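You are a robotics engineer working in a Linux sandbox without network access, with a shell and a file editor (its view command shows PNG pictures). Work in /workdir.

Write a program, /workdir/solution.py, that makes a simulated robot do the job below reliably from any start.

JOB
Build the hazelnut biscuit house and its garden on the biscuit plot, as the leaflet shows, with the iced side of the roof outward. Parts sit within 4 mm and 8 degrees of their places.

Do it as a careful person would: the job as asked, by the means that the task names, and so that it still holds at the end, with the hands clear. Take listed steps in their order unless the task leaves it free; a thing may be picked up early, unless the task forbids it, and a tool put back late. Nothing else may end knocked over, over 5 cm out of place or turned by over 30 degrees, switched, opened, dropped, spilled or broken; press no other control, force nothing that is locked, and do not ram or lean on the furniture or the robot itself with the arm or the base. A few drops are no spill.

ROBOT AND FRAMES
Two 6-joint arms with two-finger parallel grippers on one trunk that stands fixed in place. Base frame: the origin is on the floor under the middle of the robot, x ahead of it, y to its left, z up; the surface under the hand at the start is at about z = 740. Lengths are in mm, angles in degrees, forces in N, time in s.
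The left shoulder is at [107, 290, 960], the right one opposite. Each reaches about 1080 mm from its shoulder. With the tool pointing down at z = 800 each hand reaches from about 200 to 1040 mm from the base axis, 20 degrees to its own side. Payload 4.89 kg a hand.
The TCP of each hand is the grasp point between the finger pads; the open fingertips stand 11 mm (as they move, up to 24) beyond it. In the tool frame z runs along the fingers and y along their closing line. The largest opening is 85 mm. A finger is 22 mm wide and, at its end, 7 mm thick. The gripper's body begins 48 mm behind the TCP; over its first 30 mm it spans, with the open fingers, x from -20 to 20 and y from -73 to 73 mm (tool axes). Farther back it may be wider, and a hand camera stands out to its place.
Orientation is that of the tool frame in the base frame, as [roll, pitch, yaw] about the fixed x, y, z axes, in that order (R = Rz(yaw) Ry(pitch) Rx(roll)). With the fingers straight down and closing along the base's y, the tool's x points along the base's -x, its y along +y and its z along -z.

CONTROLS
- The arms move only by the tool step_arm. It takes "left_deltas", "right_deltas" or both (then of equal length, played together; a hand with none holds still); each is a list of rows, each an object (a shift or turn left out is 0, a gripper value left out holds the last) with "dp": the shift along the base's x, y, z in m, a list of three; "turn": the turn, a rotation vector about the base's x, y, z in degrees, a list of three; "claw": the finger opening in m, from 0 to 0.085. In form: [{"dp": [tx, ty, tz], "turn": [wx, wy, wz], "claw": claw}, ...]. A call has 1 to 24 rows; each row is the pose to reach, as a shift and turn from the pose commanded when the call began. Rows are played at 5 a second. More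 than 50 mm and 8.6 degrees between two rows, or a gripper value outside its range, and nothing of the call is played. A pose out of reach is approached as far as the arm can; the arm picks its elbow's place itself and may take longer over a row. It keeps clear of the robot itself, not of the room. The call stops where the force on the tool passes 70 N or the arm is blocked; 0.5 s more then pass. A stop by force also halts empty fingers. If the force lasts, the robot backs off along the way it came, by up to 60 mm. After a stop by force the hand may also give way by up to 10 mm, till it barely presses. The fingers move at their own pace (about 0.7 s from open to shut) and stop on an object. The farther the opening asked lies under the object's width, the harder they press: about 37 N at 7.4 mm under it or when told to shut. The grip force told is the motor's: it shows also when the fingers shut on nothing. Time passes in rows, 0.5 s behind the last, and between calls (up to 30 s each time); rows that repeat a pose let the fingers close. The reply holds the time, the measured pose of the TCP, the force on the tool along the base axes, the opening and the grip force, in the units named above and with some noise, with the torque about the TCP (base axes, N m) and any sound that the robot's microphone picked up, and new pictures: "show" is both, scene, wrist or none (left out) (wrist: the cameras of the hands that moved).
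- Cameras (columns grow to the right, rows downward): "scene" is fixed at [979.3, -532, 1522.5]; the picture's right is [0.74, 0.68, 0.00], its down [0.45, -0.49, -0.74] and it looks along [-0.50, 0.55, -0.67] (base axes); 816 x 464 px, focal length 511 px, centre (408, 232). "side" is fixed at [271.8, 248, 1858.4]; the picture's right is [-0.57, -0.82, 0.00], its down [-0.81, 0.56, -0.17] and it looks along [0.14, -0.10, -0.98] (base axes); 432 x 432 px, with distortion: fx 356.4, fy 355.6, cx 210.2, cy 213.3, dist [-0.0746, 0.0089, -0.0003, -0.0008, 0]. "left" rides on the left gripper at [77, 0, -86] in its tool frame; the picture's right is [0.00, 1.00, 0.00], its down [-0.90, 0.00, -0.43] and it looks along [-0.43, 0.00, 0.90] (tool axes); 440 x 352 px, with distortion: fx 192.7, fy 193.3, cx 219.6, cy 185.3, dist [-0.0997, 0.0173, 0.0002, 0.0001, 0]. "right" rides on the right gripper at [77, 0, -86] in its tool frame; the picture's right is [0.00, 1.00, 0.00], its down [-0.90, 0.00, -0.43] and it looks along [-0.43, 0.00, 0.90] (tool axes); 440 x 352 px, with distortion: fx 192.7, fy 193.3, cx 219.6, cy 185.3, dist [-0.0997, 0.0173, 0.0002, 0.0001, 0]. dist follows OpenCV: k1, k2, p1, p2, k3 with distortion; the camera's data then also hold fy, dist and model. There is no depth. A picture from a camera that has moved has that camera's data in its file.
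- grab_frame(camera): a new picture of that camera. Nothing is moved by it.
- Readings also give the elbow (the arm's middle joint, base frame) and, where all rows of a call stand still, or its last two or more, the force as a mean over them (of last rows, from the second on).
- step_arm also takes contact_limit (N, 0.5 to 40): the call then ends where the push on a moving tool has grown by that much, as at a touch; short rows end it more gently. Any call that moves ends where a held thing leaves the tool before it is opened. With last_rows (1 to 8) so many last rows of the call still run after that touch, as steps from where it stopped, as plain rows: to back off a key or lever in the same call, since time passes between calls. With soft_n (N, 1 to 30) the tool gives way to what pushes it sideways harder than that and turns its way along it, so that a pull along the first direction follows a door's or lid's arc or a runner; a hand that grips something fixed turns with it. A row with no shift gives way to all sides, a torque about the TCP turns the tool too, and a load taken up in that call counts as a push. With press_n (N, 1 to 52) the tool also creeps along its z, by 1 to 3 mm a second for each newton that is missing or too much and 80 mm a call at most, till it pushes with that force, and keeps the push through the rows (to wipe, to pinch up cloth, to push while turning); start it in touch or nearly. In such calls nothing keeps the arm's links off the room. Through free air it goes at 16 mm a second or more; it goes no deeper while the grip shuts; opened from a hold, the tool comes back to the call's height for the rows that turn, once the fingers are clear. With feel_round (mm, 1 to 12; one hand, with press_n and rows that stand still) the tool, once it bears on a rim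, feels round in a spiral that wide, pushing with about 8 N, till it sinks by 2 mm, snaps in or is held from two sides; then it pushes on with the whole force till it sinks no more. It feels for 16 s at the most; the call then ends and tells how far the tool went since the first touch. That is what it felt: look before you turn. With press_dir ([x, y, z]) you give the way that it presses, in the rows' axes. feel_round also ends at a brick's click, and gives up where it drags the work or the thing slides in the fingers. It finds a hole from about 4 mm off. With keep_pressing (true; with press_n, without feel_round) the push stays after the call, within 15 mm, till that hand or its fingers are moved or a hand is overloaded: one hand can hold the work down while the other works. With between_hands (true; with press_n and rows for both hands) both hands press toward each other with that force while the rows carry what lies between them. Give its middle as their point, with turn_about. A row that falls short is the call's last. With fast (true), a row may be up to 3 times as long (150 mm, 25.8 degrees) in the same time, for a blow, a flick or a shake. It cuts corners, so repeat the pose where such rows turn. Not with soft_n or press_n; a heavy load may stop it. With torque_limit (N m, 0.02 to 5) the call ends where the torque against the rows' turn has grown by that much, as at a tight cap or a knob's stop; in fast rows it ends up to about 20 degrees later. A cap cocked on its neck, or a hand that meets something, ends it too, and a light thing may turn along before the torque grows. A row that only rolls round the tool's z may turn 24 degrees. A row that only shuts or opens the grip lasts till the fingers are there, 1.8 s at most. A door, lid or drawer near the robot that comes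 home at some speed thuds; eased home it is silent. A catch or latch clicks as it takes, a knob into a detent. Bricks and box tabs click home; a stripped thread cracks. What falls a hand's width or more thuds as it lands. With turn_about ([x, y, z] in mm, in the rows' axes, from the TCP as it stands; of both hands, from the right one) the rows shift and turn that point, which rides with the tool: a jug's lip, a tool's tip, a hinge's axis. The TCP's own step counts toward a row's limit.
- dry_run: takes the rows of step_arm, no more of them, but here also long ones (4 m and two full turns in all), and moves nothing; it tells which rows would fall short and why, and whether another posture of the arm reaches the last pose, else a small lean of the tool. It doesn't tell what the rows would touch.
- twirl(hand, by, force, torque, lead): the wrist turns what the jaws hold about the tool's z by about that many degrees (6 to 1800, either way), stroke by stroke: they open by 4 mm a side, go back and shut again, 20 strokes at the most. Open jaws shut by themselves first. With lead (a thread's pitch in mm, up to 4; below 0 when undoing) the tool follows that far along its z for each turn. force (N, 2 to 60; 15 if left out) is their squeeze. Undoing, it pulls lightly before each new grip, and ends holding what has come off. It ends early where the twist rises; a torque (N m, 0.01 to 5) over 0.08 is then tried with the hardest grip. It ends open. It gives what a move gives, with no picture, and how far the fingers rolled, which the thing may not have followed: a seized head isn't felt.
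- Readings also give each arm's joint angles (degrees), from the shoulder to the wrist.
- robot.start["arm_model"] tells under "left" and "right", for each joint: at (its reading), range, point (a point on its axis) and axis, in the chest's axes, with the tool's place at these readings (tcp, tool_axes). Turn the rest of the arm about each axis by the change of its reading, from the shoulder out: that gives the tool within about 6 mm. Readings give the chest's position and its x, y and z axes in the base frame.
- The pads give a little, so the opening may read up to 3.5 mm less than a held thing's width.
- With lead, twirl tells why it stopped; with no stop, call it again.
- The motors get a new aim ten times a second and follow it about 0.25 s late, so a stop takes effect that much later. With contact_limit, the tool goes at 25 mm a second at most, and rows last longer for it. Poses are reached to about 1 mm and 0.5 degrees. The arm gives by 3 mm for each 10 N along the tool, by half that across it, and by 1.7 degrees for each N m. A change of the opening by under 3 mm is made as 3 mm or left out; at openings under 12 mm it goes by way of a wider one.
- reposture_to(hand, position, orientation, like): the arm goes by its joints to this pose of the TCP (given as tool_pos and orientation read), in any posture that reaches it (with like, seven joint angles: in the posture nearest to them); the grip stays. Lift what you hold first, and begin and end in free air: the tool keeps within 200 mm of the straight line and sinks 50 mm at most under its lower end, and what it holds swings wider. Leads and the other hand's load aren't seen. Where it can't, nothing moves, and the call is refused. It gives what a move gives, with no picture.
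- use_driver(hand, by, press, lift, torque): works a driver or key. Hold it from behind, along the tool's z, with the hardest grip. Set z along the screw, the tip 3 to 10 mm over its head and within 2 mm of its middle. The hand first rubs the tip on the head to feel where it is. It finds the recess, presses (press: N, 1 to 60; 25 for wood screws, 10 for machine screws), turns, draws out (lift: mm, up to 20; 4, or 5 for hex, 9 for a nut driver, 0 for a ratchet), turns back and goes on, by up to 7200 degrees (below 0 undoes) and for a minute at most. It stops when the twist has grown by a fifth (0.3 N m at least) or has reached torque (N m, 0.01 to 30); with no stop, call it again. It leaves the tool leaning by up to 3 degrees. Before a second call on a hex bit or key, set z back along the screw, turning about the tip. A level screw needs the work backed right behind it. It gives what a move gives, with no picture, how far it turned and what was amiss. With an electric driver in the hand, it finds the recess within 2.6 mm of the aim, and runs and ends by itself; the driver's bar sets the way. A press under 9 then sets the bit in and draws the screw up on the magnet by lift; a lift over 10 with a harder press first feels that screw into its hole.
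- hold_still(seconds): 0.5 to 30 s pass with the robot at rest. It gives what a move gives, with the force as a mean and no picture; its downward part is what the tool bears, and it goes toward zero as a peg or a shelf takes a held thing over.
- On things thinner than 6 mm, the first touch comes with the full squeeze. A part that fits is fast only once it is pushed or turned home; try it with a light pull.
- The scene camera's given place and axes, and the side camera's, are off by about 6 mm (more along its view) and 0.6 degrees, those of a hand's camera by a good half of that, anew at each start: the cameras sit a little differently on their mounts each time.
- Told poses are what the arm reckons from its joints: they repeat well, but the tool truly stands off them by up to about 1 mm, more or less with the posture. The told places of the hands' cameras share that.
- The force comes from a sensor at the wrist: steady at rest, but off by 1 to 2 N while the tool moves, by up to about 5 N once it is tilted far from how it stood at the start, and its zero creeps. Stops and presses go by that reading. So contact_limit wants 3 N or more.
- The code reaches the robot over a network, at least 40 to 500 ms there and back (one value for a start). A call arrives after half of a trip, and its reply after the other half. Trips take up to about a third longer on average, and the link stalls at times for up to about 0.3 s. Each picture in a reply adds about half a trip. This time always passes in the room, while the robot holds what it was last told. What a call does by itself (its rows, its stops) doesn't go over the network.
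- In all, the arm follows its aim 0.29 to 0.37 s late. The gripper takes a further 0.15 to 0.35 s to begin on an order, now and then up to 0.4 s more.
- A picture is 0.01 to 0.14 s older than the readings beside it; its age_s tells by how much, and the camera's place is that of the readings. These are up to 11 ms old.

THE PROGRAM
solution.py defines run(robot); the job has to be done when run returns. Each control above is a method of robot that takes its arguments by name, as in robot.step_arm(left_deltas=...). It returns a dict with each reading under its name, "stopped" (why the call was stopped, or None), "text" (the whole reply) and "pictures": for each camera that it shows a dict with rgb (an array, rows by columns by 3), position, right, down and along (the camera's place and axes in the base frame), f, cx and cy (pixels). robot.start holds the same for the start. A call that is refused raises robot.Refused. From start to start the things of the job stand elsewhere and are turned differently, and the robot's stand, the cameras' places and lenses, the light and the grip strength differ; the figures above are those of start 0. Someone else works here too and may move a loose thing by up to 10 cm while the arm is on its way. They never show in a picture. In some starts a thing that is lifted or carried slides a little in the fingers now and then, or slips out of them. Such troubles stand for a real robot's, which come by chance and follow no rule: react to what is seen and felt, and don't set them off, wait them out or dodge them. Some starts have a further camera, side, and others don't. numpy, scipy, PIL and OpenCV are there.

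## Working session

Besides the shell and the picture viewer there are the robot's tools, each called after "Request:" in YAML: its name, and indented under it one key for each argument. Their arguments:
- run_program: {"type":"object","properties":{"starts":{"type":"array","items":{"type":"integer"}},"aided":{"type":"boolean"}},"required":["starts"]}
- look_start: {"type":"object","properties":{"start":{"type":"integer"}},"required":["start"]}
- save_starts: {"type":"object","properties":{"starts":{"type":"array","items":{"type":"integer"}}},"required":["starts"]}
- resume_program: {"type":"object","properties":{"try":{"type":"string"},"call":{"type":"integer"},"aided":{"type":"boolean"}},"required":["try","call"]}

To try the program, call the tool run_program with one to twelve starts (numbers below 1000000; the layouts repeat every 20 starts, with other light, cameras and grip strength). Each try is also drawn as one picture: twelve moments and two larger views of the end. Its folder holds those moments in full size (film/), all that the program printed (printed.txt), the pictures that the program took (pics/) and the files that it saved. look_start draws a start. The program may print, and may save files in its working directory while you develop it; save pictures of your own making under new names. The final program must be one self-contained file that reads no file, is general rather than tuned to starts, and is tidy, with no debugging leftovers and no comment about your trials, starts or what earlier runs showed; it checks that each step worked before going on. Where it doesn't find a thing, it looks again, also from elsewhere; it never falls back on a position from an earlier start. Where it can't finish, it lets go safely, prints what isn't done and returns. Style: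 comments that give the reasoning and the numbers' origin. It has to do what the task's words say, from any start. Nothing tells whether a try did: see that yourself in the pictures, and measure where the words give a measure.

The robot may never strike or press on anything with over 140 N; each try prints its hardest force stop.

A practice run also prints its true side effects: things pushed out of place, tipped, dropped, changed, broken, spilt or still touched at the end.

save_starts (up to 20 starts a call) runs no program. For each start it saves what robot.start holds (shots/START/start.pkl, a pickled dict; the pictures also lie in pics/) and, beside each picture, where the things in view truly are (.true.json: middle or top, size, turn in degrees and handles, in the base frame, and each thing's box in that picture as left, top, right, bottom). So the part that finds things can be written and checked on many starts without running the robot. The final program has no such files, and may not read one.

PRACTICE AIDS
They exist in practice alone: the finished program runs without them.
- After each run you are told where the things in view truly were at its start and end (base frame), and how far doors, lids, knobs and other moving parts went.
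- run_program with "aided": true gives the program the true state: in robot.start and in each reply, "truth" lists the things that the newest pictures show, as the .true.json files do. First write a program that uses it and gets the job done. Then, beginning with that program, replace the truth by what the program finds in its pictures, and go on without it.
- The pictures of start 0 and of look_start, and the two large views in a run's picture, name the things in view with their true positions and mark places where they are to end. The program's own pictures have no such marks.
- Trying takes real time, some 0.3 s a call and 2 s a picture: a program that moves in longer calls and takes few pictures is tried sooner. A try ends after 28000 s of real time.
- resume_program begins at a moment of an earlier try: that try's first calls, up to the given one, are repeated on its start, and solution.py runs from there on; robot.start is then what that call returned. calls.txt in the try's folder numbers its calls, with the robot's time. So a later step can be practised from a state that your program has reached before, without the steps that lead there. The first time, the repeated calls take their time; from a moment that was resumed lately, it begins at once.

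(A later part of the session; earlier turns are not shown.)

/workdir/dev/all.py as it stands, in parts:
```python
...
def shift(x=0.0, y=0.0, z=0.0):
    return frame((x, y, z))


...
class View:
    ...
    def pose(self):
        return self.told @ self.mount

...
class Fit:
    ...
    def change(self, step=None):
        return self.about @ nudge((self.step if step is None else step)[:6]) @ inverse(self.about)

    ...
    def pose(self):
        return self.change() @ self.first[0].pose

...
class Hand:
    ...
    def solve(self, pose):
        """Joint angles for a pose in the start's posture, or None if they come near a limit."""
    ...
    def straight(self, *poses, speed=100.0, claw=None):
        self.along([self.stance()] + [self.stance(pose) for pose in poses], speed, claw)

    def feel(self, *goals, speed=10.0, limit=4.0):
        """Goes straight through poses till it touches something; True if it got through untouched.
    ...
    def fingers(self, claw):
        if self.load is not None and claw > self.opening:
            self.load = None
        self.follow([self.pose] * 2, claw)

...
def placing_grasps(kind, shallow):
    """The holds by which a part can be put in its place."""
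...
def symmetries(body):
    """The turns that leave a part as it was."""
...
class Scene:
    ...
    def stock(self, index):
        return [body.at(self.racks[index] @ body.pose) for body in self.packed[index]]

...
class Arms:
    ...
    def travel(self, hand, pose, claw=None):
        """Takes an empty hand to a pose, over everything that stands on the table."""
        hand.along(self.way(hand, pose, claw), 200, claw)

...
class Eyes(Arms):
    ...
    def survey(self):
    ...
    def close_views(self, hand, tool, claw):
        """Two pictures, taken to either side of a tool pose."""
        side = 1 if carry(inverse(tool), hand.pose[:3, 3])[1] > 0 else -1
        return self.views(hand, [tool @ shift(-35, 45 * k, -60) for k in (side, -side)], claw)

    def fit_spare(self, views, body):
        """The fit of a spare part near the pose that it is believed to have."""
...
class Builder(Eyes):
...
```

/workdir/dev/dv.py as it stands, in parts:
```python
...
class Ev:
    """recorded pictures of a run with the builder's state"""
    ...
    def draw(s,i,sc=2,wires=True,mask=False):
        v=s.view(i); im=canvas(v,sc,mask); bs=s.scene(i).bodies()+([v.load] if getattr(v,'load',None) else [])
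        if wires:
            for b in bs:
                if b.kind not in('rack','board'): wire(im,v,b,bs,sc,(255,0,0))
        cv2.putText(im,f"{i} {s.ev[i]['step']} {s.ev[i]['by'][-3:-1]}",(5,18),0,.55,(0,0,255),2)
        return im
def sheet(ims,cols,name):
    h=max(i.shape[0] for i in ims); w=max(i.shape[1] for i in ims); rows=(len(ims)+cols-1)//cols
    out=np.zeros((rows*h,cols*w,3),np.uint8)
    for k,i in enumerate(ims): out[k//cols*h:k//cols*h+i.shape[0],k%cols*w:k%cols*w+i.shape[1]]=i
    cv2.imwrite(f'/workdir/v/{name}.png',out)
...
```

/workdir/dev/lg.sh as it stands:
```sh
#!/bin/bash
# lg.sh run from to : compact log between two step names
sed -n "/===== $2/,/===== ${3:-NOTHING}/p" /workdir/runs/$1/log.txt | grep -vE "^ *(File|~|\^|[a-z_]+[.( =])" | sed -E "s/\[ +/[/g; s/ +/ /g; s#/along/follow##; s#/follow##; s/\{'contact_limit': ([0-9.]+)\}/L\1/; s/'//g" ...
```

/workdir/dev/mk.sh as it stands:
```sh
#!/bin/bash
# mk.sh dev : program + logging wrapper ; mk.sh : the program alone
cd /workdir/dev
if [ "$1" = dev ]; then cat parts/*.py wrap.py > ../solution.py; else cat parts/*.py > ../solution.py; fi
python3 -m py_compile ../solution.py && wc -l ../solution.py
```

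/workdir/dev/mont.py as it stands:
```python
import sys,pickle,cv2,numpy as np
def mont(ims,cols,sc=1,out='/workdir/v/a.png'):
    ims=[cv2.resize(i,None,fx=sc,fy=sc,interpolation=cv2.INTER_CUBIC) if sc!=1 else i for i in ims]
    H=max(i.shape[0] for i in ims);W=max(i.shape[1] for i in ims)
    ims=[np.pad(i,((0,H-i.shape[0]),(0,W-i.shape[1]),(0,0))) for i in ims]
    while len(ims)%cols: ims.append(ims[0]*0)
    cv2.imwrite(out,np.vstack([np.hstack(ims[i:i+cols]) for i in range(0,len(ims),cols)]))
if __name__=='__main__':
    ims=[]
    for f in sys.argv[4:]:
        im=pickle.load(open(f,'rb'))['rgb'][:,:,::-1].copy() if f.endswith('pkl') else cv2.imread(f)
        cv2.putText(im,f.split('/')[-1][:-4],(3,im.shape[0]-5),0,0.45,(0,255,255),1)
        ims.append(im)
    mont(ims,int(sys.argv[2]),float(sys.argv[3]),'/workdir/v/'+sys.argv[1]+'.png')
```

```bash
cd /workdir/dev; ./lg.sh 014_start0 "door$" | tail -14; echo; ./lg.sh 014_start9 "left roof" | grep -v "travel\|picture"
```

```text
 214.3 #113 picture 37 left pick/close_views/views/view
 214.3 fit [build, pick] door 1 step [0.43 1.19 -0.32 -0.11 -0.01 -0.05] sup 0.58 seen 33
 214.3 #114 l travel 6 dp [-43.95 -39.4 -5.47] -> [424.7 284.4 828.8] [179.9 -22.1 -91.5] F [0.4 0.1 0.6] w 21.2 0.0 
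 216.4 #115 l pick/feel 11 dp [0.15 -14.8 -37.4 ] L5 -> [425.4 270. 790.7] [179.9 -22.1 -91.5] F [0.6 -0.2 0.4] w 21.2 0.0 
 219.2 #116 l grip/fingers 2 dp [0. 0. 0.] -> [425.3 270. 790.7] [179.9 -22.1 -91. ] F [0.2 0. 0.5] w 6.0 29.7 
 221.1 #117 l grip/fingers 2 dp [0. 0. 0.] -> [425.3 270. 790.8] [179.9 -22.1 -91. ] F [0.2 0.2 0.5] w 20.7 0.0 
 222.6 #118 l grip/fingers 2 dp [0. 0. 0.] -> [425.3 270. 790.7] [179.9 -22.1 -91. ] F [0.7 0.1 0.1] w 6.0 6.7 
 224.2 #119 l straight 3 dp [0. 0. 22.] -> [424.9 269.9 813.1] [179.9 -22.1 -91. ] F [0.4 -0.4 -0.2] w 5.6 7.0 
 225.5 #120 l bring 24 dp [140.73 -188.06 18.06] -> [565.6 81.4 831.2] [172.3 -11.8 122.2] F [0.3 0.5 -0.2] w 4.1 0.0 stopped in row 24 (left hand): the held thing left the tool; the command
 231.2 !!!!! TROUBLE the door slipped out of the fingers
 231.2 Traceback (most recent call last):
 try: _run(Proxy(robot))
<run_path>.Dropped: the door slipped out of the fingers


 245.9 ===== left roof panel
 258.8 fit [build, pick] roof 1 step [-0.15 -0.24 -0.68 -0.09 -0.06 -0.03] sup 0.86 seen 132
 260.6 #135 r pick/feel 10 dp [-0.01 0.85 -38.48] L5 -> [521.5 -387.6 839.2] [-179.8 0.3 -88.7] F [0.4 -0.2 0.8] w 21.2 0.0 
 263.3 #136 r grip/fingers 2 dp [0. 0. 0.] -> [521.6 -387.6 839.2] [179.8 0.4 -88.7] F [0.4 -0.5 0.6] w 6.8 27.6 
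 264.8 #137 r grip/fingers 2 dp [0. 0. 0.] -> [521.6 -387.6 839.2] [179.8 0.4 -88.7] F [0.4 -0.3 0.4] w 20.8 0.1 
 266.3 #138 r grip/fingers 2 dp [0. 0. 0.] -> [521.6 -387.6 839.2] [179.8 0.4 -88.7] F [0.3 -0.4 0.4] w 6.8 7.9 
 267.8 #139 r straight 3 dp [0. 0. 22.] -> [521.5 -387.6 861. ] [179.8 0.4 -88.7] F [0.5 -0.4 -0.6] w 6.8 7.8 
 269.0 #140 r bring 23 dp [-8.02 345.11 36.45] -> [513.6 -42.1 896.8] [135.2 0.4 179.8] F [1. 0. -0.2] w 6.8 8.1 
 274.8 fit [build, insert] plot 1 step [-0.2 0.29 0.27 -0. 0.01 0.17] sup 0.87 seen 124
 274.8 #142 r insert/feel 15 dp [0.07 -20.65 -19.86] L4.0 -> [513.9 -62.6 877.8] [135.1 0. 179.8] F [1.2 0.7 0. ] w 6.8 8.1 
 278.8 #143 r let_go/fingers 2 dp [0. 0. 0.] -> [513.9 -62.6 877.7] [135.1 -0.1 179.8] F [0.8 0.2 0.2] w 14.5 0.0 
 280.4 #144 r straight 7 dp [-0.05 -29.66 29.76] -> [513.3 -92.6 907.2] [135.1 -0.1 179.8] F [0.7 0. -0.1] w 14.5 0.0 
 286.1 fit [run, build] roof 1 step [0.86 -0.83 -0.89 -0.36 -0.08 0.15] sup 0.67 seen 152
 286.1 ===== right roof panel
 292.9 fit [build, pick] roof 1 step [-0.13 -0.75 -1.22 -0.05 -0.06 0.02] sup 0.81 seen 131
 294.9 #154 r pick/feel 6 dp [0.16 -0.46 -23.92] L5 -> [471.8 -389.6 852.9] [179.9 0. 91.8] F [0.3 -0.4 0.6] w 21.5 0.1 
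 296.7 #155 r grip/fingers 2 dp [0. 0. 0.] -> [471.8 -389.5 853. ] [179.9 0. 91.7] F [0.3 -0.4 0.3] w 6.8 26.4 
 298.5 #156 r grip/fingers 2 dp [0. 0. 0.] -> [471.8 -389.5 853. ] [179.9 0. 91.7] F [0.5 -0.2 0.3] w 20.8 0.1 
 300.0 #157 r grip/fingers 2 dp [0. 0. 0.] -> [471.8 -389.5 853. ] [179.9 0. 91.7] F [0.6 -0.1 0.5] w 6.8 8.2 
 301.6 #158 r straight 3 dp [0. 0. 22.] -> [471.6 -389.4 874.6] [179.9 0. 91.7] F [0.7 -0.3 -0.6] w 6.8 8.1 
 302.9 #159 r bring 19 dp [42.42 293.99 40.57] -> [514.5 -94.8 915.6] [-145.5 -0.2 179.6] F [-1.5 -0.4 -0.2] w 6.8 7.8 
 307.6 fit [build, insert] plot 1 step [0.06 -0.57 0.15 -0.02 -0.01 0.22] sup 0.76 seen 174
 307.6 #161 r insert/feel 12 dp [-0.99 15.65 -16.69] L4.0 -> [513.6 -79.8 898.8] [-145.5 0.3 -179.4] F [-1. -0.8 0.6] w 6.8 8.0 
 310.9 #162 r let_go/fingers 2 dp [0. 0. 0.] -> [513.6 -79.8 898.8] [-145.5 0.3 -179.4] F [-1.3 -0.3 0.7] w 14.5 0.4 
 312.3 #163 r straight 5 dp [-0.28 15.49 22.54] -> [512.7 -63.8 921.3] [-145.5 0.4 -179.4] F [-0.8 -0.6 0.2] w 14.5 0.1 
 317.7 fit [run, build] roof 1 step [-0.83 -0.9 -1.42 -0.22 0.29 0.54] sup 0.81 seen 157
 317.7 ===== ridge roll
 327.0 fit [build, pick] roll 1 step [-0.51 -0.78 1.8 -0.11 -0.05 0. ] sup 0.88 seen 163
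 328.9 #174 l pick/feel 5 dp [1. -0.34 -18.48] L5 -> [369.4 203.9 783.6] [-180. 0.1 -90.2] F [-0.3 0.8 0.2] w 25.5 0.0 
 330.5 #175 l grip/fingers 2 dp [0. 0. 0.] -> [369.3 203.9 783.7] [-180. 0.1 -90.2] F [-0.2 0.6 0.5] w 10.5 2.8 
 332.0 #176 l straight 3 dp [0. 0. 22.] -> [369.1 203.9 804.9] [-180. 0.1 -90.2] F [-0.1 0.3 -0.4] w 10.5 2.7 
 333.3 !!!!! TROUBLE out of reach
 333.3 Traceback (most recent call last):
 try: _run(Proxy(robot))
 start, goal = hand.stance(), hand.stance(pose)
<run_path>.Trouble: out of reach
```

```bash
cd /workdir/dev; W=170 ./lg.sh 014_start3 "left roof" "ridge" | grep -v "travel\|picture"
```

```text
 331.4 ===== left roof panel
 347.1 fit [build, pick] roof 1 step [0.87 0.1 -0.99 0.18 -0.05 -0.08] sup 0.76 seen 131
 349.9 #144 r pick/feel 10 dp [-0.05 0.19 -38.39] L5 -> [522.6 -386.8 839. ] [179.9 0. -83.2] F [0. 0. 0.6] w 21.1 0.0 
 353.0 #145 r grip/fingers 2 dp [0. 0. 0.] -> [522.6 -386.8 838.9] [179.9 0. -82.7] F [0.2 0.1 0.6] w 6.8 7.3 
 354.9 #146 r straight 3 dp [0. 0. 22.] -> [522.6 -386.8 860. ] [179.9 0.1 -82.7] F [0.3 -0.2 -1.5] w 6.8 7.3 
 356.6 #147 r bring 24 dp [-8.19 334.99 49.85] -> [514.9 -52.3 910.2] [137.7 3.6 177. ] F [-1.6 -0.3 -0.6] w 6.8 8.1 
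 362.8 #148 r bring 3 dp [19.82 8.91 -12.74] -> [533.8 -42.8 897.2] [135.2 -0.1 172.2] F [-2.1 -0.9 -0.9] w 6.8 7.4 
 364.4 fit [build, insert] plot 1 step [-2.32 -2.44 0.17 -0.02 0.01 -0.25] sup 0.87 seen 134
 364.4 #150 r insert/feel 15 dp [-3.82 -18.38 -20.25] L4.0 -> [530.8 -61.6 877.5] [134.7 -0.1 172.7] F [-1.6 -0.5 -0.2] w 6.8 7.0 
 369.3 #151 r let_go/fingers 2 dp [0. 0. 0.] -> [530.8 -61.7 877.5] [134.7 -0.1 172.7] F [-2.1 -0.4 0.4] w 13.6 0.0 
 370.9 #152 r straight 7 dp [-3.71 -29.38 29.31] -> [526.9 -90.9 906.2] [134.7 -0.1 172.7] F [-1.5 -0.1 -0.9] w 13.6 0.0 
 378.5 fit [run, build] roof 1 step [-0.12 -0.23 -1.52 -0.39 -0.15 -0.34] sup 0.64 seen 162
 378.5 ===== right roof panel
 386.9 fit [build, pick] roof 1 step [-0.02 -0.23 -1.2 -0.01 -0.11 -0.03] sup 0.84 seen 132
 389.7 #162 r pick/feel 7 dp [0.68 -0.27 -24.1 ] L5 -> [472.3 -394.3 852.9] [-179.9 0. 96.9] F [0.4 -0.4 0.5] w 20.4 0.1 
 392.3 #163 r grip/fingers 2 dp [0. 0. 0.] -> [472.1 -394.2 852.9] [179.7 0.2 97.3] F [0.3 -0.2 0.6] w 4.8 34.9 
 394.4 #164 r grip/fingers 2 dp [0. 0. 0.] -> [472.1 -394.2 852.9] [179.7 0.1 97.3] F [0.2 -0.2 0.3] w 20.7 0.0 
 396.2 #165 r grip/fingers 2 dp [0. 0. 0.] -> [472. -394.2 852.9] [179.8 0.1 97.3] F [-0.1 -0.3 0.5] w 4.8 7.0 
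 398.1 #166 r straight 3 dp [0. 0. 22.] -> [472. -394. 874.2] [179.7 0.1 97.3] F [0.5 0.1 -1.3] w 4.8 7.1 
 399.7 #167 r bring 18 dp [53.85 300.36 40.87] -> [525.5 -93.8 915.2] [-145.5 0.1 172.1] F [1. 0.5 -0.9] w 4.8 6.9 
 404.6 fit [build, insert] plot 1 step [0.4 2.2 0.67 0. 0.02 0.15] sup 0.76 seen 169
 404.6 #169 r insert/feel 13 dp [4.66 15.63 -16.39] L4.0 -> [530.5 -78.9 899.5] [-145.2 0. 172.6] F [0.2 -1.1 2.5] w 5.4 7.8 
 409.0 #170 r let_go/fingers 2 dp [0. 0. 0.] -> [530.6 -78.5 899. ] [-145.2 0. 172.6] F [0.7 0.5 0.6] w 13.9 0.1 
 411.3 #171 r straight 5 dp [2.03 15.65 22.71] -> [532. -63.2 921.8] [-145.2 0. 172.6] F [0.7 0.6 -0.2] w 13.9 0.1 
 418.5 fit [run, build] roof 1 step [-0.04 -0.96 0.19 -0.09 -0.03 0.07] sup 0.17 seen 122
 418.5 ===== ridge roll
```

```bash
cd /workdir/runs; for s in 0 3 9; do echo start $s; grep -E "grip/fingers|'pick'\]|=====" 014_start$s/log.txt | sed -E "s/.*=====(.*)/\1/; s/.*step \[ *([-0-9. ]+)\].*/ (\1)/; s/.* w ([0-9.]+) ([0-9.]+).*/[\1 \2]/" | tr -s ' ' | tr '\n' ' '; echo; done; for r in 012_start0 012_start13 012_start3; do echo $r; head -c 2500 $r/printed.txt; done; sed -n '/^def run(robot)/,$p' 012_start0/solution.py | head -5; ls 012_start0; grep -n "fingers" 012_start0/log.txt | head -5
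```

```text
start 0
 left wall  (0.5 -0.21 -0.54 -0.02 0.07 -0.13) [5.6 32.0] [20.7 0.1] [5.6 6.5]  right wall  (0.39 -0.09 -0.24 -0.04 0.03 -0.04) [6.8 8.4]  doorway gable  (0.28 -0.18 -0.62 -0.07 -0.02 -0.02) [5.6 30.2] [20.7 0.1] [5.6 6.9]  window gable  (-0.13 -0.19 -0.36 0.05 -0. -0.05) [6.8 9.9]  door  (0.43 1.19 -0.32 -0.11 -0.01 -0.05) [6.0 29.7] [20.7 0.0] [6.0 6.7] 
start 3
 left wall  (0.52 -0.01 -0.48 0.07 0.07 -0.03) [5.4 34.4] [20.7 0.0] [5.4 7.7]  right wall  (0.18 0.24 -0.76 0.05 -0.03 -0.08) [6.8 9.7]  doorway gable  (-0.76 0.02 -0.16 -0.04 -0.04 -0. ) [6.8 9.5]  window gable  (-1.6 0. -0.48 0.12 0.03 0.09) [6.8 11.3]  door  (-0.58 0.69 -0.38 0.01 -0.01 -0. ) [6.8 9.3]  left roof panel  (0.87 0.1 -0.99 0.18 -0.05 -0.08) [6.8 7.3]  right roof panel  (-0.02 -0.23 -1.2 -0.01 -0.11 -0.03) [4.8 34.9] [20.7 0.0] [4.8 7.0]  ridge roll  (-0.01 -0.65 0.05 0.01 -0.16 0. ) [10.5 1.8] [10.5 1.6] [9.9 2.9] 
start 9
 left wall  (-0.53 0.79 -0.43 0.01 0.03 -0.15) [6.8 26.6] [20.8 0.0] [6.8 8.0]  right wall  (-0.34 0.88 -0.69 0.02 -0.04 -0.06) [6.5 26.2] [20.8 0.0] [6.8 6.7]  doorway gable  (0.69 -0.08 -0.09 -0.04 0.01 -0.01) [6.8 9.1]  window gable  (0.31 0.69 -0.41 0.08 -0.1 -0.07) [6.8 10.7]  door  (-0.43 1.2 -0.53 0. -0.03 -0.01) [6.8 9.1]  left roof panel  (-0.15 -0.24 -0.68 -0.09 -0.06 -0.03) [6.8 27.6] [20.8 0.1] [6.8 7.9]  right roof panel  (-0.13 -0.75 -1.22 -0.05 -0.06 0.02) [6.8 26.4] [20.8 0.1] [6.8 8.2]  ridge roll  (-0.51 -0.78 1.8 -0.11 -0.05 0. ) [10.5 2.8] 
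012_start0
012_start13
012_start3
def run(robot):
    builder = Builder(robot)
    builder.survey()
    for step in STEPS:
        builder.build(step)
calls.txt
events.pkl
film
film.png
log.txt
pics
printed.txt
solution.py
29:   43.6    #24 r run/fingers/follow 2 dp [0. 0. 0.]  -> [ 382.4 -299.2  805.6] [179.7   0.   93.8] F [0.3 0.6 2.6] w 5.6 29.6  
30:   45.3    #25 r run/fingers/follow 2 dp [0. 0. 0.]  -> [ 382.3 -299.2  805.6] [179.8   0.   93.8] F [0.3 0.7 0. ] w 20.7 0.1  
31:   47.2    #26 r run/fingers/follow 2 dp [0. 0. 0.]  -> [ 382.3 -299.2  805.6] [179.8   0.   93.8] F [0.4 0.8 0. ] w 6.0 0.1  
32:   48.6    #27 r run/fingers/follow 2 dp [0. 0. 0.]  -> [ 382.3 -299.2  805.6] [179.8   0.   93.8] F [0.5 0.6 0.1] w 20.7 0.1  
33:   50.1    #28 r run/fingers/follow 2 dp [0. 0. 0.]  -> [ 382.3 -299.2  805.6] [179.8   0.   93.8] F [0.3 0.6 0.3] w 6.0 6.4  
```

```bash
cd /workdir/runs; sed -n 26,30p 012_start0/calls.txt | cut -c1-300; for r in 012_start0 012_start13 012_start3; do echo $r; grep -E "run/(fingers|follow)|fit" $r/log.txt | tail -n +8 | sed -E "s/.*fit.*/\n/; s/.*follow ([0-9]+) dp.* w ([0-9.]+) ([0-9.]+).*/\1:\2|\3/" | tr '\n' ' ' | fold -w 200; echo; done; ls /tmp/*.py ../dev/*.bak 2>/dev/null; grep -n "extra" -r ../dev/*.sh ../dev/wrap.py | head -3
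```

```text
26 48.6 s step_arm
27 50.1 s step_arm
28 51.8 s step_arm
29 53.4 s step_arm
30 54.9 s step_arm
012_start0
2:6.0|6.4 2:20.7|0.0 2:10.0|0.0 2:6.0|6.3 2:20.7|0.1 2:10.0|0.2 2:5.3|34.7 2:20.7|0.1 2:5.3|12.6 2:20.7|0.1 2:6.0|0.0 2:20.7|0.0 2:6.0|0.2 2:20.7|0.1 2:5.3|5.4 2:20.7|0.0 2:10.0|0.1 2:5.3|6.6 2:20.7|0
.1 2:10.0|0.0 2:5.3|34.4 2:20.7|0.2 2:5.3|12.8 2:20.7|0.1 2:6.0|0.0 2:20.7|0.0 2:5.3|6.2 2:20.7|0.1 2:5.3|5.9 2:20.7|0.0 2:10.0|0.0 2:5.3|6.2 2:20.7|0.1 2:10.0|0.1 2:5.3|34.6 2:20.7|0.0 2:5.3|12.6 2:2
0.7|0.0 2:6.0|0.0 2:20.7|0.0 2:6.0|0.0 2:20.7|0.0 2:5.3|5.9 2:20.7|0.0 2:10.0|0.0 2:5.3|6.2 2:20.7|0.1 2:10.0|0.1 2:5.3|34.5 2:20.7|0.0 2:5.3|12.4 2:20.7|0.0 2:6.0|0.0 2:20.7|0.1 2:5.3|5.4 2:20.7|0.0 
2:5.3|5.7 2:20.7|0.0 2:10.0|0.0 2:5.3|5.6 2:20.7|0.1 2:10.0|0.0 2:5.3|34.4 2:20.7|0.1 2:5.3|12.6 2:20.7|0.0   2:6.0|30.6 2:20.7|0.0 2:5.6|34.3 2:20.7|0.1 2:5.6|6.2 2:20.7|0.0 2:10.0|0.0 2:5.6|6.2 2:20
.7|0.1 2:10.0|0.1 2:5.6|34.7 2:20.7|0.1 2:6.0|0.0 2:20.7|0.0 2:5.6|5.9 2:20.7|0.1 2:5.6|6.2 2:20.7|0.0 2:10.0|0.1 2:5.6|6.0 2:20.7|0.1 2:10.0|0.1 2:5.6|34.8 2:20.7|0.0 2:6.0|0.1 2:20.7|0.0 2:5.6|6.7 2
:20.7|0.1 2:5.6|6.5 2:20.7|0.0 2:10.0|0.0 2:5.6|6.8 2:20.7|0.0 2:10.0|0.0 2:5.6|34.2 2:20.7|0.0 2:6.0|0.1 2:20.7|0.1 2:5.6|6.0 2:20.7|0.1 2:5.6|5.9 2:20.7|0.1 2:10.0|0.0 2:5.6|6.2 2:20.7|0.1 2:10.0|0.
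0 2:5.6|35.1 2:20.7|0.1 2:6.0|0.0 2:20.7|0.0 2:5.6|5.8 2:20.7|0.1 2:5.6|6.4 2:20.7|0.0 2:10.0|0.0 2:5.6|6.5 2:20.7|0.0 2:10.0|0.0 2:5.6|34.9 2:20.7|0.0   2:5.6|30.9 2:20.7|0.1 2:6.0|0.0 2:20.7|0.1 2:5
.6|5.7 2:20.7|0.0 2:10.0|0.0 2:5.6|6.0 2:20.7|0.1 2:10.0|0.0 2:5.3|35.0 2:20.7|0.2 2:5.3|13.4 2:20.7|0.1 2:6.0|0.0 2:20.7|0.1 2:5.3|5.8 2:20.7|0.1 2:5.3|6.0 2:20.7|0.0 2:10.0|0.0 2:5.3|6.1 2:20.7|0.1 
2:10.0|0.2 2:4.8|34.9 2:20.7|0.0 2:4.8|12.8 2:20.7|0.0 2:6.0|0.0 2:20.7|0.1 2:5.3|5.1 2:20.7|0.0 2:5.3|6.0 2:20.7|0.0 2:10.0|0.2 2:5.3|5.8 2:20.7|0.2 2:10.0|0.0 2:4.8|35.2 2:20.7|0.1 2:4.8|12.8 2:20.7
|0.1 2:6.0|0.0 2:20.7|0.0 2:4.8|5.4 2:20.7|0.1 2:4.8|5.5 2:20.7|0.1 2:10.0|0.0 2:4.8|5.9 2:20.7|0.0 2:10.0|0.0 2:4.8|34.8 2:20.7|0.1 2:4.8|13.2 2:20.7|0.0 2:6.0|0.0 2:20.7|0.1 2:5.3|5.8 2:20.7|0.0 2:5
.3|5.8 2:20.7|0.1 2:10.0|0.1 2:5.3|5.8 2:20.7|0.1 2:10.0|0.0 2:4.8|34.9 2:20.7|0.1 2:4.8|12.7 2:20.7|0.1 
012_start13
2:6.8|8.0 2:21.2|0.1 2:10.4|0.2 2:6.8|28.5 2:20.8|0.0 2:10.0|0.1 2:6.8|29.3 2:20.8|0.1 2:6.8|29.3 2:20.8|0.1 2:6.8|25.9 2:20.8|0.0 2:6.8|27.6 2:20.8|0.0 2:6.8|7.6 2:21.2|0.1 2:10.4|0.0 2:6.8|28.3 2:20
.8|0.0 2:10.0|0.1 2:6.8|29.3 2:20.8|0.1 2:6.8|29.5 2:20.8|0.2 2:6.8|27.3 2:20.8|0.1 2:6.8|27.1 2:20.8|0.0 2:6.8|8.0 2:21.2|0.0 2:10.4|0.1 2:6.8|28.2 2:20.8|0.1 2:10.0|0.0 2:6.8|29.6 2:20.8|0.1 2:6.8|2
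9.0 2:20.8|0.0 2:6.8|27.8 2:20.8|0.1 2:6.8|26.6 2:20.8|0.1 2:6.8|8.0 2:21.2|0.0 2:10.4|0.0 2:6.8|28.3 2:20.8|0.0 2:10.0|0.0 2:6.8|29.4 2:20.8|0.1 2:6.8|28.8 2:20.8|0.1 2:6.8|27.8 2:20.8|0.0 2:6.8|27.2
 2:20.8|0.1 2:6.8|8.2 2:21.2|0.0 2:10.4|0.0 2:6.8|28.6 2:20.8|0.1 2:10.0|0.1 2:6.8|29.5 2:20.8|0.0 2:6.8|29.0 2:20.8|0.1   2:6.8|25.9 2:20.8|0.0 2:6.8|8.1 2:20.4|0.0 2:6.8|10.8 2:21.6|0.1 2:10.4|0.0 2
:6.8|27.4 2:20.8|0.1 2:10.0|0.1 2:6.8|28.2 2:20.8|0.1 2:6.8|26.8 2:20.8|0.1 2:6.8|26.7 2:20.8|0.1 2:6.8|8.6 2:20.4|0.1 2:9.2|0.1 2:6.8|8.6 2:20.4|0.0 2:9.2|0.0 2:6.8|29.4 2:20.8|0.0 2:6.8|27.8 2:20.8|
0.0 2:6.8|27.7 2:20.8|0.1 2:6.8|7.9 2:21.6|0.2 2:10.4|0.1 2:6.8|27.5 2:20.8|0.0 2:10.0|0.1 2:6.8|29.0 2:20.8|0.1 2:6.8|27.7 2:20.8|0.0 2:6.8|27.4 2:20.8|0.1 2:6.8|8.0 2:20.4|0.0 2:9.2|0.0 2:6.8|27.6 2
:20.8|0.2 2:10.0|0.0 2:6.8|28.3 2:20.8|0.1 2:6.8|27.3 2:20.8|0.1 2:6.8|27.7 2:20.8|0.0 2:6.8|9.1 2:21.6|0.1 2:9.2|0.1 2:6.8|28.1 2:20.8|0.1 2:10.0|0.0 2:6.8|28.9 2:20.8|0.1   2:6.8|26.9 2:21.2|0.0 2:6
.8|7.6 2:20.8|0.1 2:6.8|10.3 2:20.4|0.1 2:9.2|0.1 2:6.8|27.5 2:21.2|0.1 2:10.0|0.0 2:6.8|28.7 2:20.8|0.0 2:6.8|14.1 2:21.2|0.1 2:6.8|6.2 2:20.4|0.1 2:6.8|28.8 2:20.8|0.2 2:6.8|29.2 2:20.8|0.0 2:10.0|0
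.0 2:6.8|28.8 2:20.8|0.0 2:10.0|0.0 2:6.8|29.6 2:20.8|0.2 2:6.8|29.7 2:20.8|0.0 2:6.8|28.5 2:20.8|0.0 2:6.8|27.8 2:20.8|0.1 2:6.8|7.9 2:21.6|0.1 2:10.4|0.0 2:6.8|28.0 2:20.8|0.2 2:10.0|0.0 2:6.8|28.9 
2:20.8|0.2 2:6.8|13.7 2:21.2|0.0 2:6.8|6.3 2:20.4|0.1 2:6.8|4.5 2:20.4|0.0 2:6.8|10.0 2:21.2|0.0 2:10.4|0.1 2:6.8|28.6 2:20.8|0.1 2:10.0|0.1 2:6.8|28.5 2:20.8|0.0 2:6.8|29.3 2:20.8|0.1 2:6.8|28.8 2:20
.8|0.0 2:6.8|28.3 2:20.8|0.1 2:6.8|8.8 2:21.6|0.1 2:10.4|0.0 2:6.8|28.8 2:20.8|0.0 2:10.0|0.0 2:6.8|28.7 2:20.8|0.0 2:6.8|28.6 2:20.8|0.0 
012_start3
2:5.4|36.8 2:20.7|0.2 2:9.9|0.0 2:5.4|7.1 2:20.7|0.1 2:9.9|0.0 2:5.1|41.3 2:20.7|0.0 2:5.1|15.8 2:20.7|0.1 2:6.1|0.1 2:20.7|0.1 2:6.1|0.0 2:20.7|0.1 2:5.1|7.3 2:20.7|0.1 2:9.9|0.0 2:5.1|7.2 2:20.7|0.1
 2:9.9|0.1 2:4.8|41.0 2:20.7|0.1 2:5.1|15.5 2:20.7|0.1 2:6.1|0.0 2:20.7|0.1 2:6.1|0.1 2:20.7|0.1 2:5.1|7.0 2:20.7|0.1 2:9.9|0.1 2:5.1|7.1 2:20.7|0.1 2:9.9|0.0 2:4.8|40.6 2:20.7|0.0 2:5.1|15.2 2:20.7|0
.1 2:6.1|0.0 2:20.7|0.0 2:6.1|0.1 2:20.7|0.1 2:5.1|6.9 2:20.7|0.0 2:9.9|0.0 2:5.1|7.1 2:20.7|0.1 2:9.9|0.0 2:4.8|40.4 2:20.7|0.0 2:5.1|14.9 2:20.7|0.1 2:6.1|0.0 2:20.7|0.1 2:6.1|0.0 2:20.7|0.0 2:5.1|7
.8 2:20.7|0.0 2:9.9|0.0 2:5.1|7.1 2:20.7|0.0 2:9.9|0.2 2:4.8|40.4 2:20.7|0.0 2:5.1|15.4 2:20.7|0.1   2:5.1|33.6 2:20.7|0.0 2:6.1|0.1 2:20.7|0.2 2:4.8|6.6 2:20.7|0.0 2:9.9|0.0 2:4.8|6.9 2:20.7|0.0 2:9.
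9|0.0 2:4.4|40.0 2:20.7|0.0 2:6.1|0.1 2:20.7|0.0 2:4.1|6.0 2:20.7|0.1 2:4.1|5.9 2:20.7|0.1 2:9.9|0.0 2:4.1|6.0 2:20.7|0.1 2:9.9|0.0 2:4.1|39.9 2:20.7|0.1 2:6.1|0.0 2:20.7|0.2 2:4.1|6.4 2:20.7|0.0 2:4.
1|5.5 2:20.7|0.1 2:9.9|0.1 2:4.1|5.3 2:20.7|0.1 2:9.9|0.2 2:4.1|39.9 2:20.7|0.1 2:6.1|0.0 2:20.7|0.0 2:4.1|5.2 2:20.7|0.1 2:4.1|6.0 2:20.7|0.1 2:9.9|0.1 2:4.1|5.8 2:20.7|0.1 2:9.9|0.0 2:4.1|40.5 2:20.
7|0.0 2:6.1|0.0 2:20.7|0.0 2:4.1|5.4 2:20.7|0.1 2:4.1|6.1 2:20.7|0.0 2:9.9|0.1 2:4.1|5.7 2:20.7|0.1 2:9.9|0.1 2:4.1|40.3 2:20.7|0.0   2:4.8|34.6 2:20.7|0.1 2:6.1|0.1 2:20.7|0.0 2:4.8|6.7 2:20.7|0.1 2:
9.9|0.1 2:4.8|7.1 2:20.7|0.0 2:9.9|0.1 2:4.4|41.0 2:20.7|0.1 2:4.1|14.7 2:20.7|0.0 2:6.1|0.0 2:20.7|0.0 2:4.4|6.5 2:20.7|0.1 2:4.1|5.8 2:20.7|0.0 2:9.9|0.1 2:4.1|6.6 2:20.7|0.1 2:9.9|0.0 2:4.1|40.9 2:
20.7|0.1 2:4.1|14.1 2:20.7|0.0 2:6.1|0.0 2:20.7|0.0 2:4.1|5.4 2:20.7|0.0 2:4.1|6.2 2:20.7|0.1 2:9.9|0.1 2:4.1|5.9 2:20.7|0.1 2:9.9|0.0 2:4.1|40.7 2:20.7|0.0 2:4.1|13.9 2:20.7|0.0 2:6.1|0.0 2:20.7|0.1 
2:4.1|5.8 2:20.7|0.1 2:4.1|5.7 2:20.7|0.1 2:9.9|0.0 2:4.1|5.5 2:20.7|0.0 2:9.9|0.0 2:4.1|40.2 2:20.7|0.1 2:4.1|14.7 2:20.7|0.1 2:6.1|0.0 2:20.7|0.1 2:4.1|6.2 2:20.7|0.1 2:4.1|6.0 2:20.7|0.0 2:9.9|0.0 
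2:4.1|6.1 2:20.7|0.0 2:9.9|0.0 2:4.1|40.3 2:20.7|0.0 2:4.1|14.3 2:20.7|0.0 
../dev/wrap.py:12:    return [f.name for f in traceback.extract_stack()[:-2] if f.name not in ('wrapped','<listcomp>','<genexpr>')][-n:]
../dev/wrap.py:45:if os.path.exists('/workdir/dev/extra.py'): exec(open('/workdir/dev/extra.py').read())
```

```bash
cd /workdir/dev; grep -n "picture" ../runs/014_start3/log.txt | tail -9 | cut -c1-100; grep "picture" ../runs/014_start9/log.txt | tail -9 | cut -c1-100; cat > t.py <<'E'
from dv import *
ims=[]
for r in ('014_start3','014_start9'):
    E=Ev(r); n=len(E.ev)
    ims+=[E.draw(i,1 ,False) for i in (n-5,n-4,n-3)]
sheet(ims,3,'a')
E
python3 t.py
```

```text
189:  375.7    #154 picture 47 right build/close_views/views/view
191:  378.5    #156 picture 48 right build/close_views/views/view
195:  384.2    #158 picture 49 right pick/close_views/views/view
197:  386.9    #160 picture 50 right pick/close_views/views/view
206:  404.6    #168 picture 51 right build/insert/sight_plot/view
212:  415.6    #173 picture 52 right build/close_views/views/view
214:  418.5    #175 picture 53 right build/close_views/views/view
219:  427.1    #178 picture 54 left pick/close_views/views/view
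221:  429.9    #180 picture 55 left pick/close_views/views/view
  284.3    #146 picture 44 right build/close_views/views/view
  286.1    #148 picture 45 right build/close_views/views/view
  291.1    #150 picture 46 right pick/close_views/views/view
  292.9    #152 picture 47 right pick/close_views/views/view
  307.6    #160 picture 48 right build/insert/sight_plot/view
  315.9    #165 picture 49 right build/close_views/views/view
  317.7    #167 picture 50 right build/close_views/views/view
  325.1    #170 picture 51 left pick/close_views/views/view
  327.0    #172 picture 52 left pick/close_views/views/view
```

View /workdir/v/a.png

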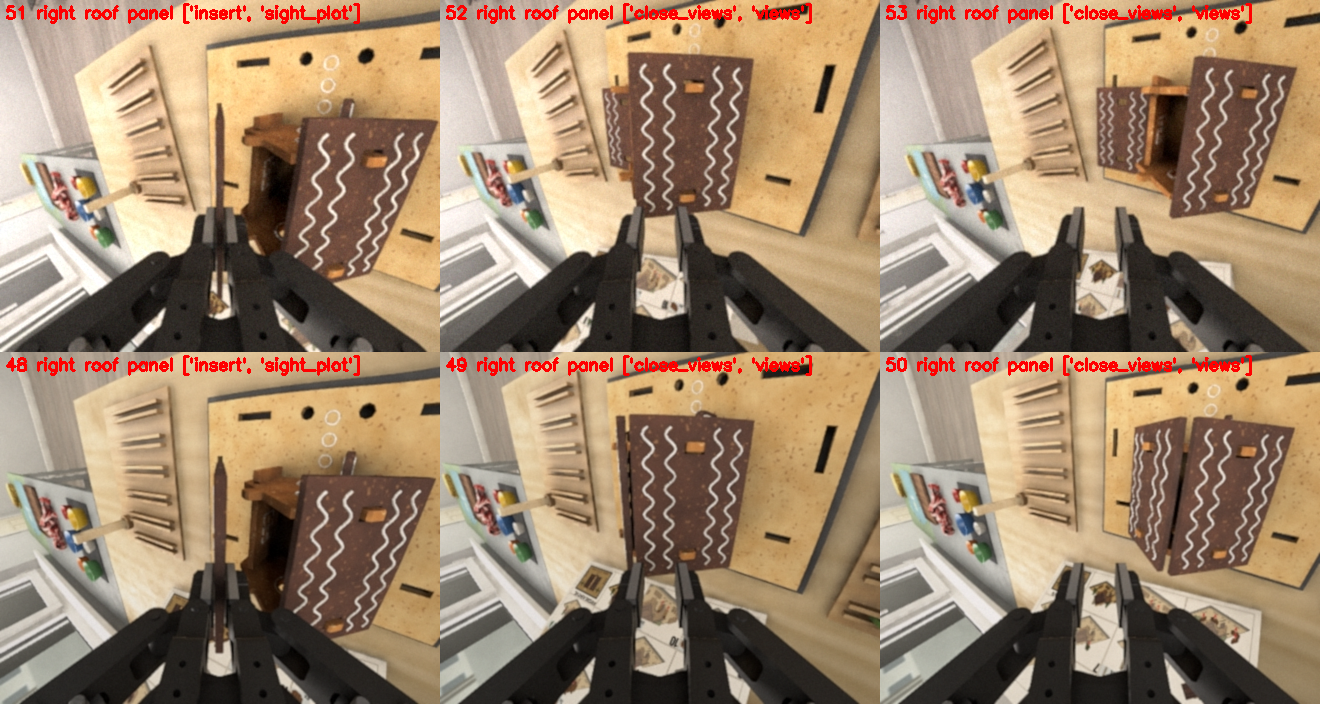

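```bash
cd /workdir/dev; cat > extra.py <<'E'
def run(robot):
    b=Builder(robot); b.survey(); hand=b.hands[0]; sc=b.scene
    res={}
    for body in [x for x in sc.stock(0) if x.kind in('wall','window gable')]:
        g=placing_grasps(body.kind,False)[0]
        pick=[p for p in (body.pose@f@g.pose for f in symmetries(body)) if hand.solve(p) is not None][0]
        fit=b.fit_spare(b.close_views(hand,pick,21),body); pick=fit.change()@pick
        b.travel(hand,pick@shift(z=-50),21); hand.feel(pick,speed=20)
        k=0
        for rep in range(3):
            for name,seq in (('4.8',[4.8]),('4.9',[4.95]),('4.5',[4.5]),('pre',[7.8,21,4.2]),('4.8then',[4.8,3.5])):
                for _ in range(2):
                    k+=1
                    hand.straight(pick@shift(y=0.9*(-1)**k),speed=20)
                    for c in seq: hand.fingers(c)
                    res.setdefault(name,[]).append('%.1f|%.0f'%(hand.opening,hand.squeeze))
                    hand.fingers(21)
        hand.straight(pick@shift(z=-70))
    for k,v in res.items(): print(k,' '.join(v))
E
./mk.sh dev
```

```text
1471 ../solution.py
```

Request:
run_program:
  starts: [9,0]
  aided: true

```text
start 9: the program ran to its end; ended at 551 s after 379 calls; force stops 0; side effects: none; picture: runs/015_start9/film.png
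truly, at the start (base frame, mm): biscuit plot middle [498.0, -70.0, 750.0], turned -90.0 degrees; biscuit wall middle [369.0, -391.0, 785.0], turned -89.0 degrees; window gable middle [624.0, -385.0, 808.0], turned -89.0 degrees; roof panel middle [522.0, -387.0, 796.0], turned 68.0 degrees; fir tree foot middle [574.0, 285.0, 775.0], turned -90.0 degrees; fir tree crown middle [625.0, 285.0, 786.0], turned -90.0 degrees; gate post middle [421.0, 315.0, 776.0], turned -90.0 degrees; biscuit wall middle [420.0, -389.0, 785.0], turned -89.0 degrees; doorway gable middle [573.0, -386.0, 808.0], turned -89.0 degrees; roof panel middle [471.0, -388.0, 796.0], turned 68.0 degrees; fir tree foot middle [574.0, 185.0, 775.0], turned -90.0 degrees; fir tree crown middle [625.0, 185.0, 786.0], turned -90.0 degrees; gate post middle [370.0, 315.0, 776.0], turned -90.0 degrees; biscuit fence middle [523.0, 285.0, 768.0], turned -90.0 degrees; biscuit fence middle [523.0, 185.0, 768.0], turned -90.0 degrees; biscuit fence middle [472.0, 285.0, 768.0], turned -90.0 degrees
truly, at the end (base frame, mm): biscuit plot middle [498.0, -70.0, 750.0], turned -90.0 degrees; biscuit wall middle [370.0, -389.0, 785.0], turned -89.0 degrees; window gable middle [616.0, -386.0, 807.0], turned -89.0 degrees; roof panel middle [522.0, -387.0, 796.0], turned 68.0 degrees; fir tree foot middle [574.0, 285.0, 775.0], turned -90.0 degrees; fir tree crown middle [625.0, 285.0, 786.0], turned -90.0 degrees; gate post middle [421.0, 315.0, 776.0], turned -90.0 degrees; biscuit wall middle [422.0, -390.0, 785.0], turned -89.0 degrees; doorway gable middle [573.0, -386.0, 808.0], turned -89.0 degrees; roof panel middle [477.0, -388.0, 796.0], turned 1.0 degrees; fir tree foot middle [574.0, 185.0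, 775.0], turned -90.0 degrees; fir tree crown middle [625.0, 185.0, 786.0], turned -90.0 degrees; gate post middle [370.0, 315.0, 776.0], turned -90.0 degrees; biscuit fence middle [523.0, 285.0, 768.0], turned -90.0 degrees; biscuit fence middle [523.0, 185.0, 768.0], turned -90.0 degrees; biscuit fence middle [472.0, 285.0, 768.0], turned -90.0 degrees
4.8 6.8|5 6.8|27 6.8|7 6.8|6 6.8|8 6.8|5 6.8|8 7.2|5 6.5|7 6.5|6 6.5|6 6.5|6 6.8|9 6.5|26 6.5|6 6.5|5 6.5|7 6.5|6
4.9 6.8|8 6.8|5 6.8|5 6.8|26 6.8|4 6.8|27 6.8|4 6.5|26 6.5|6 6.5|6 6.5|6 6.5|6 6.8|8 6.8|5 6.5|5 6.5|6 6.5|5 6.5|6
4.5 6.8|27 6.8|7 6.8|8 6.8|6 6.8|8 6.8|5 6.8|6 6.8|5 6.5|6 6.5|6 6.5|6 6.5|6 6.5|30 6.5|7 6.5|5 6.5|5 6.5|6 6.5|6
pre 6.8|8 6.8|8 6.8|28 6.8|8 6.8|28 6.8|8 6.8|9 6.8|6 6.5|5 6.5|29 6.5|6 6.5|6 6.5|30 6.5|6 6.5|30 6.5|6 6.5|30 6.5|6
4.8then 6.8|28 6.8|29 6.8|27 6.8|29 6.8|27 6.8|29 6.5|28 6.5|9 6.5|31 6.0|31 6.0|30 6.0|31 6.5|12 6.5|9 6.5|30 6.5|30 6.5|30 6.5|30

start 0: the program ran to its end; ended at 550 s after 379 calls; force stops 0; side effects: none; picture: runs/015_start0/film.png
truly, at the start (base frame, mm): biscuit plot middle [512.0, -41.0, 750.0], turned 179.0 degrees; biscuit wall middle [382.0, -300.0, 785.0], turned -86.0 degrees; window gable middle [637.0, -284.0, 808.0], turned -86.0 degrees; roof panel middle [535.0, -291.0, 796.0], turned 70.0 degrees; fir tree foot middle [578.0, 338.0, 775.0], turned -91.0 degrees; fir tree crown middle [629.0, 336.0, 786.0], turned -91.0 degrees; gate post middle [426.0, 371.0, 776.0], turned -91.0 degrees; biscuit wall middle [433.0, -297.0, 785.0], turned -86.0 degrees; doorway gable middle [586.0, -287.0, 808.0], turned -86.0 degrees; roof panel middle [484.0, -294.0, 796.0], turned 70.0 degrees; fir tree foot middle [576.0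, 238.0, 775.0], turned -91.0 degrees; fir tree crown middle [627.0, 237.0, 786.0], turned -91.0 degrees; gate post middle [375.0, 373.0, 776.0], turned -91.0 degrees; biscuit fence middle [527.0, 339.0, 768.0], turned -91.0 degrees; biscuit fence middle [525.0, 239.0, 768.0], turned -91.0 degrees; biscuit fence middle [476.0, 340.0, 768.0], turned -91.0 degrees
truly, at the end (base frame, mm): biscuit plot middle [512.0, -41.0, 750.0], turned 179.0 degrees; biscuit wall middle [383.0, -300.0, 785.0], turned -87.0 degrees; window gable middle [638.0, -284.0, 808.0], turned -87.0 degrees; roof panel middle [535.0, -291.0, 796.0], turned 69.0 degrees; fir tree foot middle [578.0, 338.0, 775.0], turned -91.0 degrees; fir tree crown middle [629.0, 336.0, 786.0], turned -91.0 degrees; gate post middle [426.0, 371.0, 776.0], turned -91.0 degrees; biscuit wall middle [434.0, -297.0, 785.0], turned -87.0 degrees; doorway gable middle [586.0, -288.0, 808.0], turned -87.0 degrees; roof panel middle [489.0, -293.0, 796.0], turned 3.0 degrees; fir tree foot middle [576.0, 238.0, 775.0], turned -91.0 degrees; fir tree crown middle [627.0, 237.0, 786.0], turned -91.0 degrees; gate post middle [375.0, 373.0, 776.0], turned -91.0 degrees; biscuit fence middle [527.0, 339.0, 768.0], turned -91.0 degrees; biscuit fence middle [525.0, 239.0, 768.0], turned -91.0 degrees; biscuit fence middle [476.0, 340.0, 768.0], turned -91.0 degrees
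4.8 6.8|8 6.8|6 5.3|6 5.3|6 5.3|6 5.3|6 6.8|9 6.8|6 5.6|6 5.6|6 5.6|6 5.6|6 6.8|9 5.6|31 5.3|6 5.3|6 5.3|6 5.3|6
4.9 6.8|5 6.8|5 5.3|6 5.3|6 5.3|6 5.3|6 6.8|6 6.8|5 5.6|6 5.6|6 5.6|6 5.6|6 5.6|7 5.6|6 5.3|6 5.3|6 5.3|6 5.3|6
4.5 5.6|30 6.0|6 5.3|5 5.3|6 5.3|6 5.3|6 6.0|30 6.0|7 5.6|6 5.6|6 5.6|6 5.6|6 5.6|6 5.6|6 5.3|6 5.3|6 5.3|6 5.3|6
pre 6.0|6 6.0|7 5.6|6 5.3|6 5.3|6 5.3|6 6.0|6 6.0|7 5.6|6 5.6|6 5.6|6 5.6|6 5.6|6 5.6|6 5.3|6 5.3|5 5.3|6 5.3|6
4.8then 5.3|35 5.3|35 5.3|34 5.3|34 5.3|35 5.3|34 5.6|35 5.6|35 5.6|34 5.6|34 5.6|35 5.6|35 5.3|34 4.8|34 4.8|35 4.8|34 4.8|34 4.8|34
```

```bash
cd /workdir/dev; cat > extra.py <<'E'
def run(robot):
    b=Builder(robot); b.survey(); hand=b.hands[0]; sc=b.scene
    for n,body in enumerate([x for x in sc.stock(0) if x.kind in('wall','window gable')]):
        res={}
        g=placing_grasps(body.kind,False)[0]
        pick=[p for p in (body.pose@f@g.pose for f in symmetries(body)) if hand.solve(p) is not None][0]
        fit=b.fit_spare(b.close_views(hand,pick,21),body); pick=fit.change()@pick
        b.travel(hand,pick@shift(z=-50),21); hand.feel(pick,speed=20)
        k=0
        for c in (7.2,6.9,6.6,6.3,6.0,5.7):
            top=0
            for rep in range(4):
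                k+=1
                if rep%2==0: hand.straight(pick@shift(y=0.6*(-1)**(k//2)),speed=20)
                hand.fingers(c); top=max(top,hand.squeeze)
                res.setdefault(c,[]).append('%.1f|%.0f'%(hand.opening,hand.squeeze))
                if n!=1: hand.fingers(21)
        hand.fingers(21)
        hand.straight(pick@shift(z=-70))
        print(' ; '.join('%s: %s'%(k,' '.join(v)) for k,v in res.items()))
E
./mk.sh dev
```

```text
1471 ../solution.py
```

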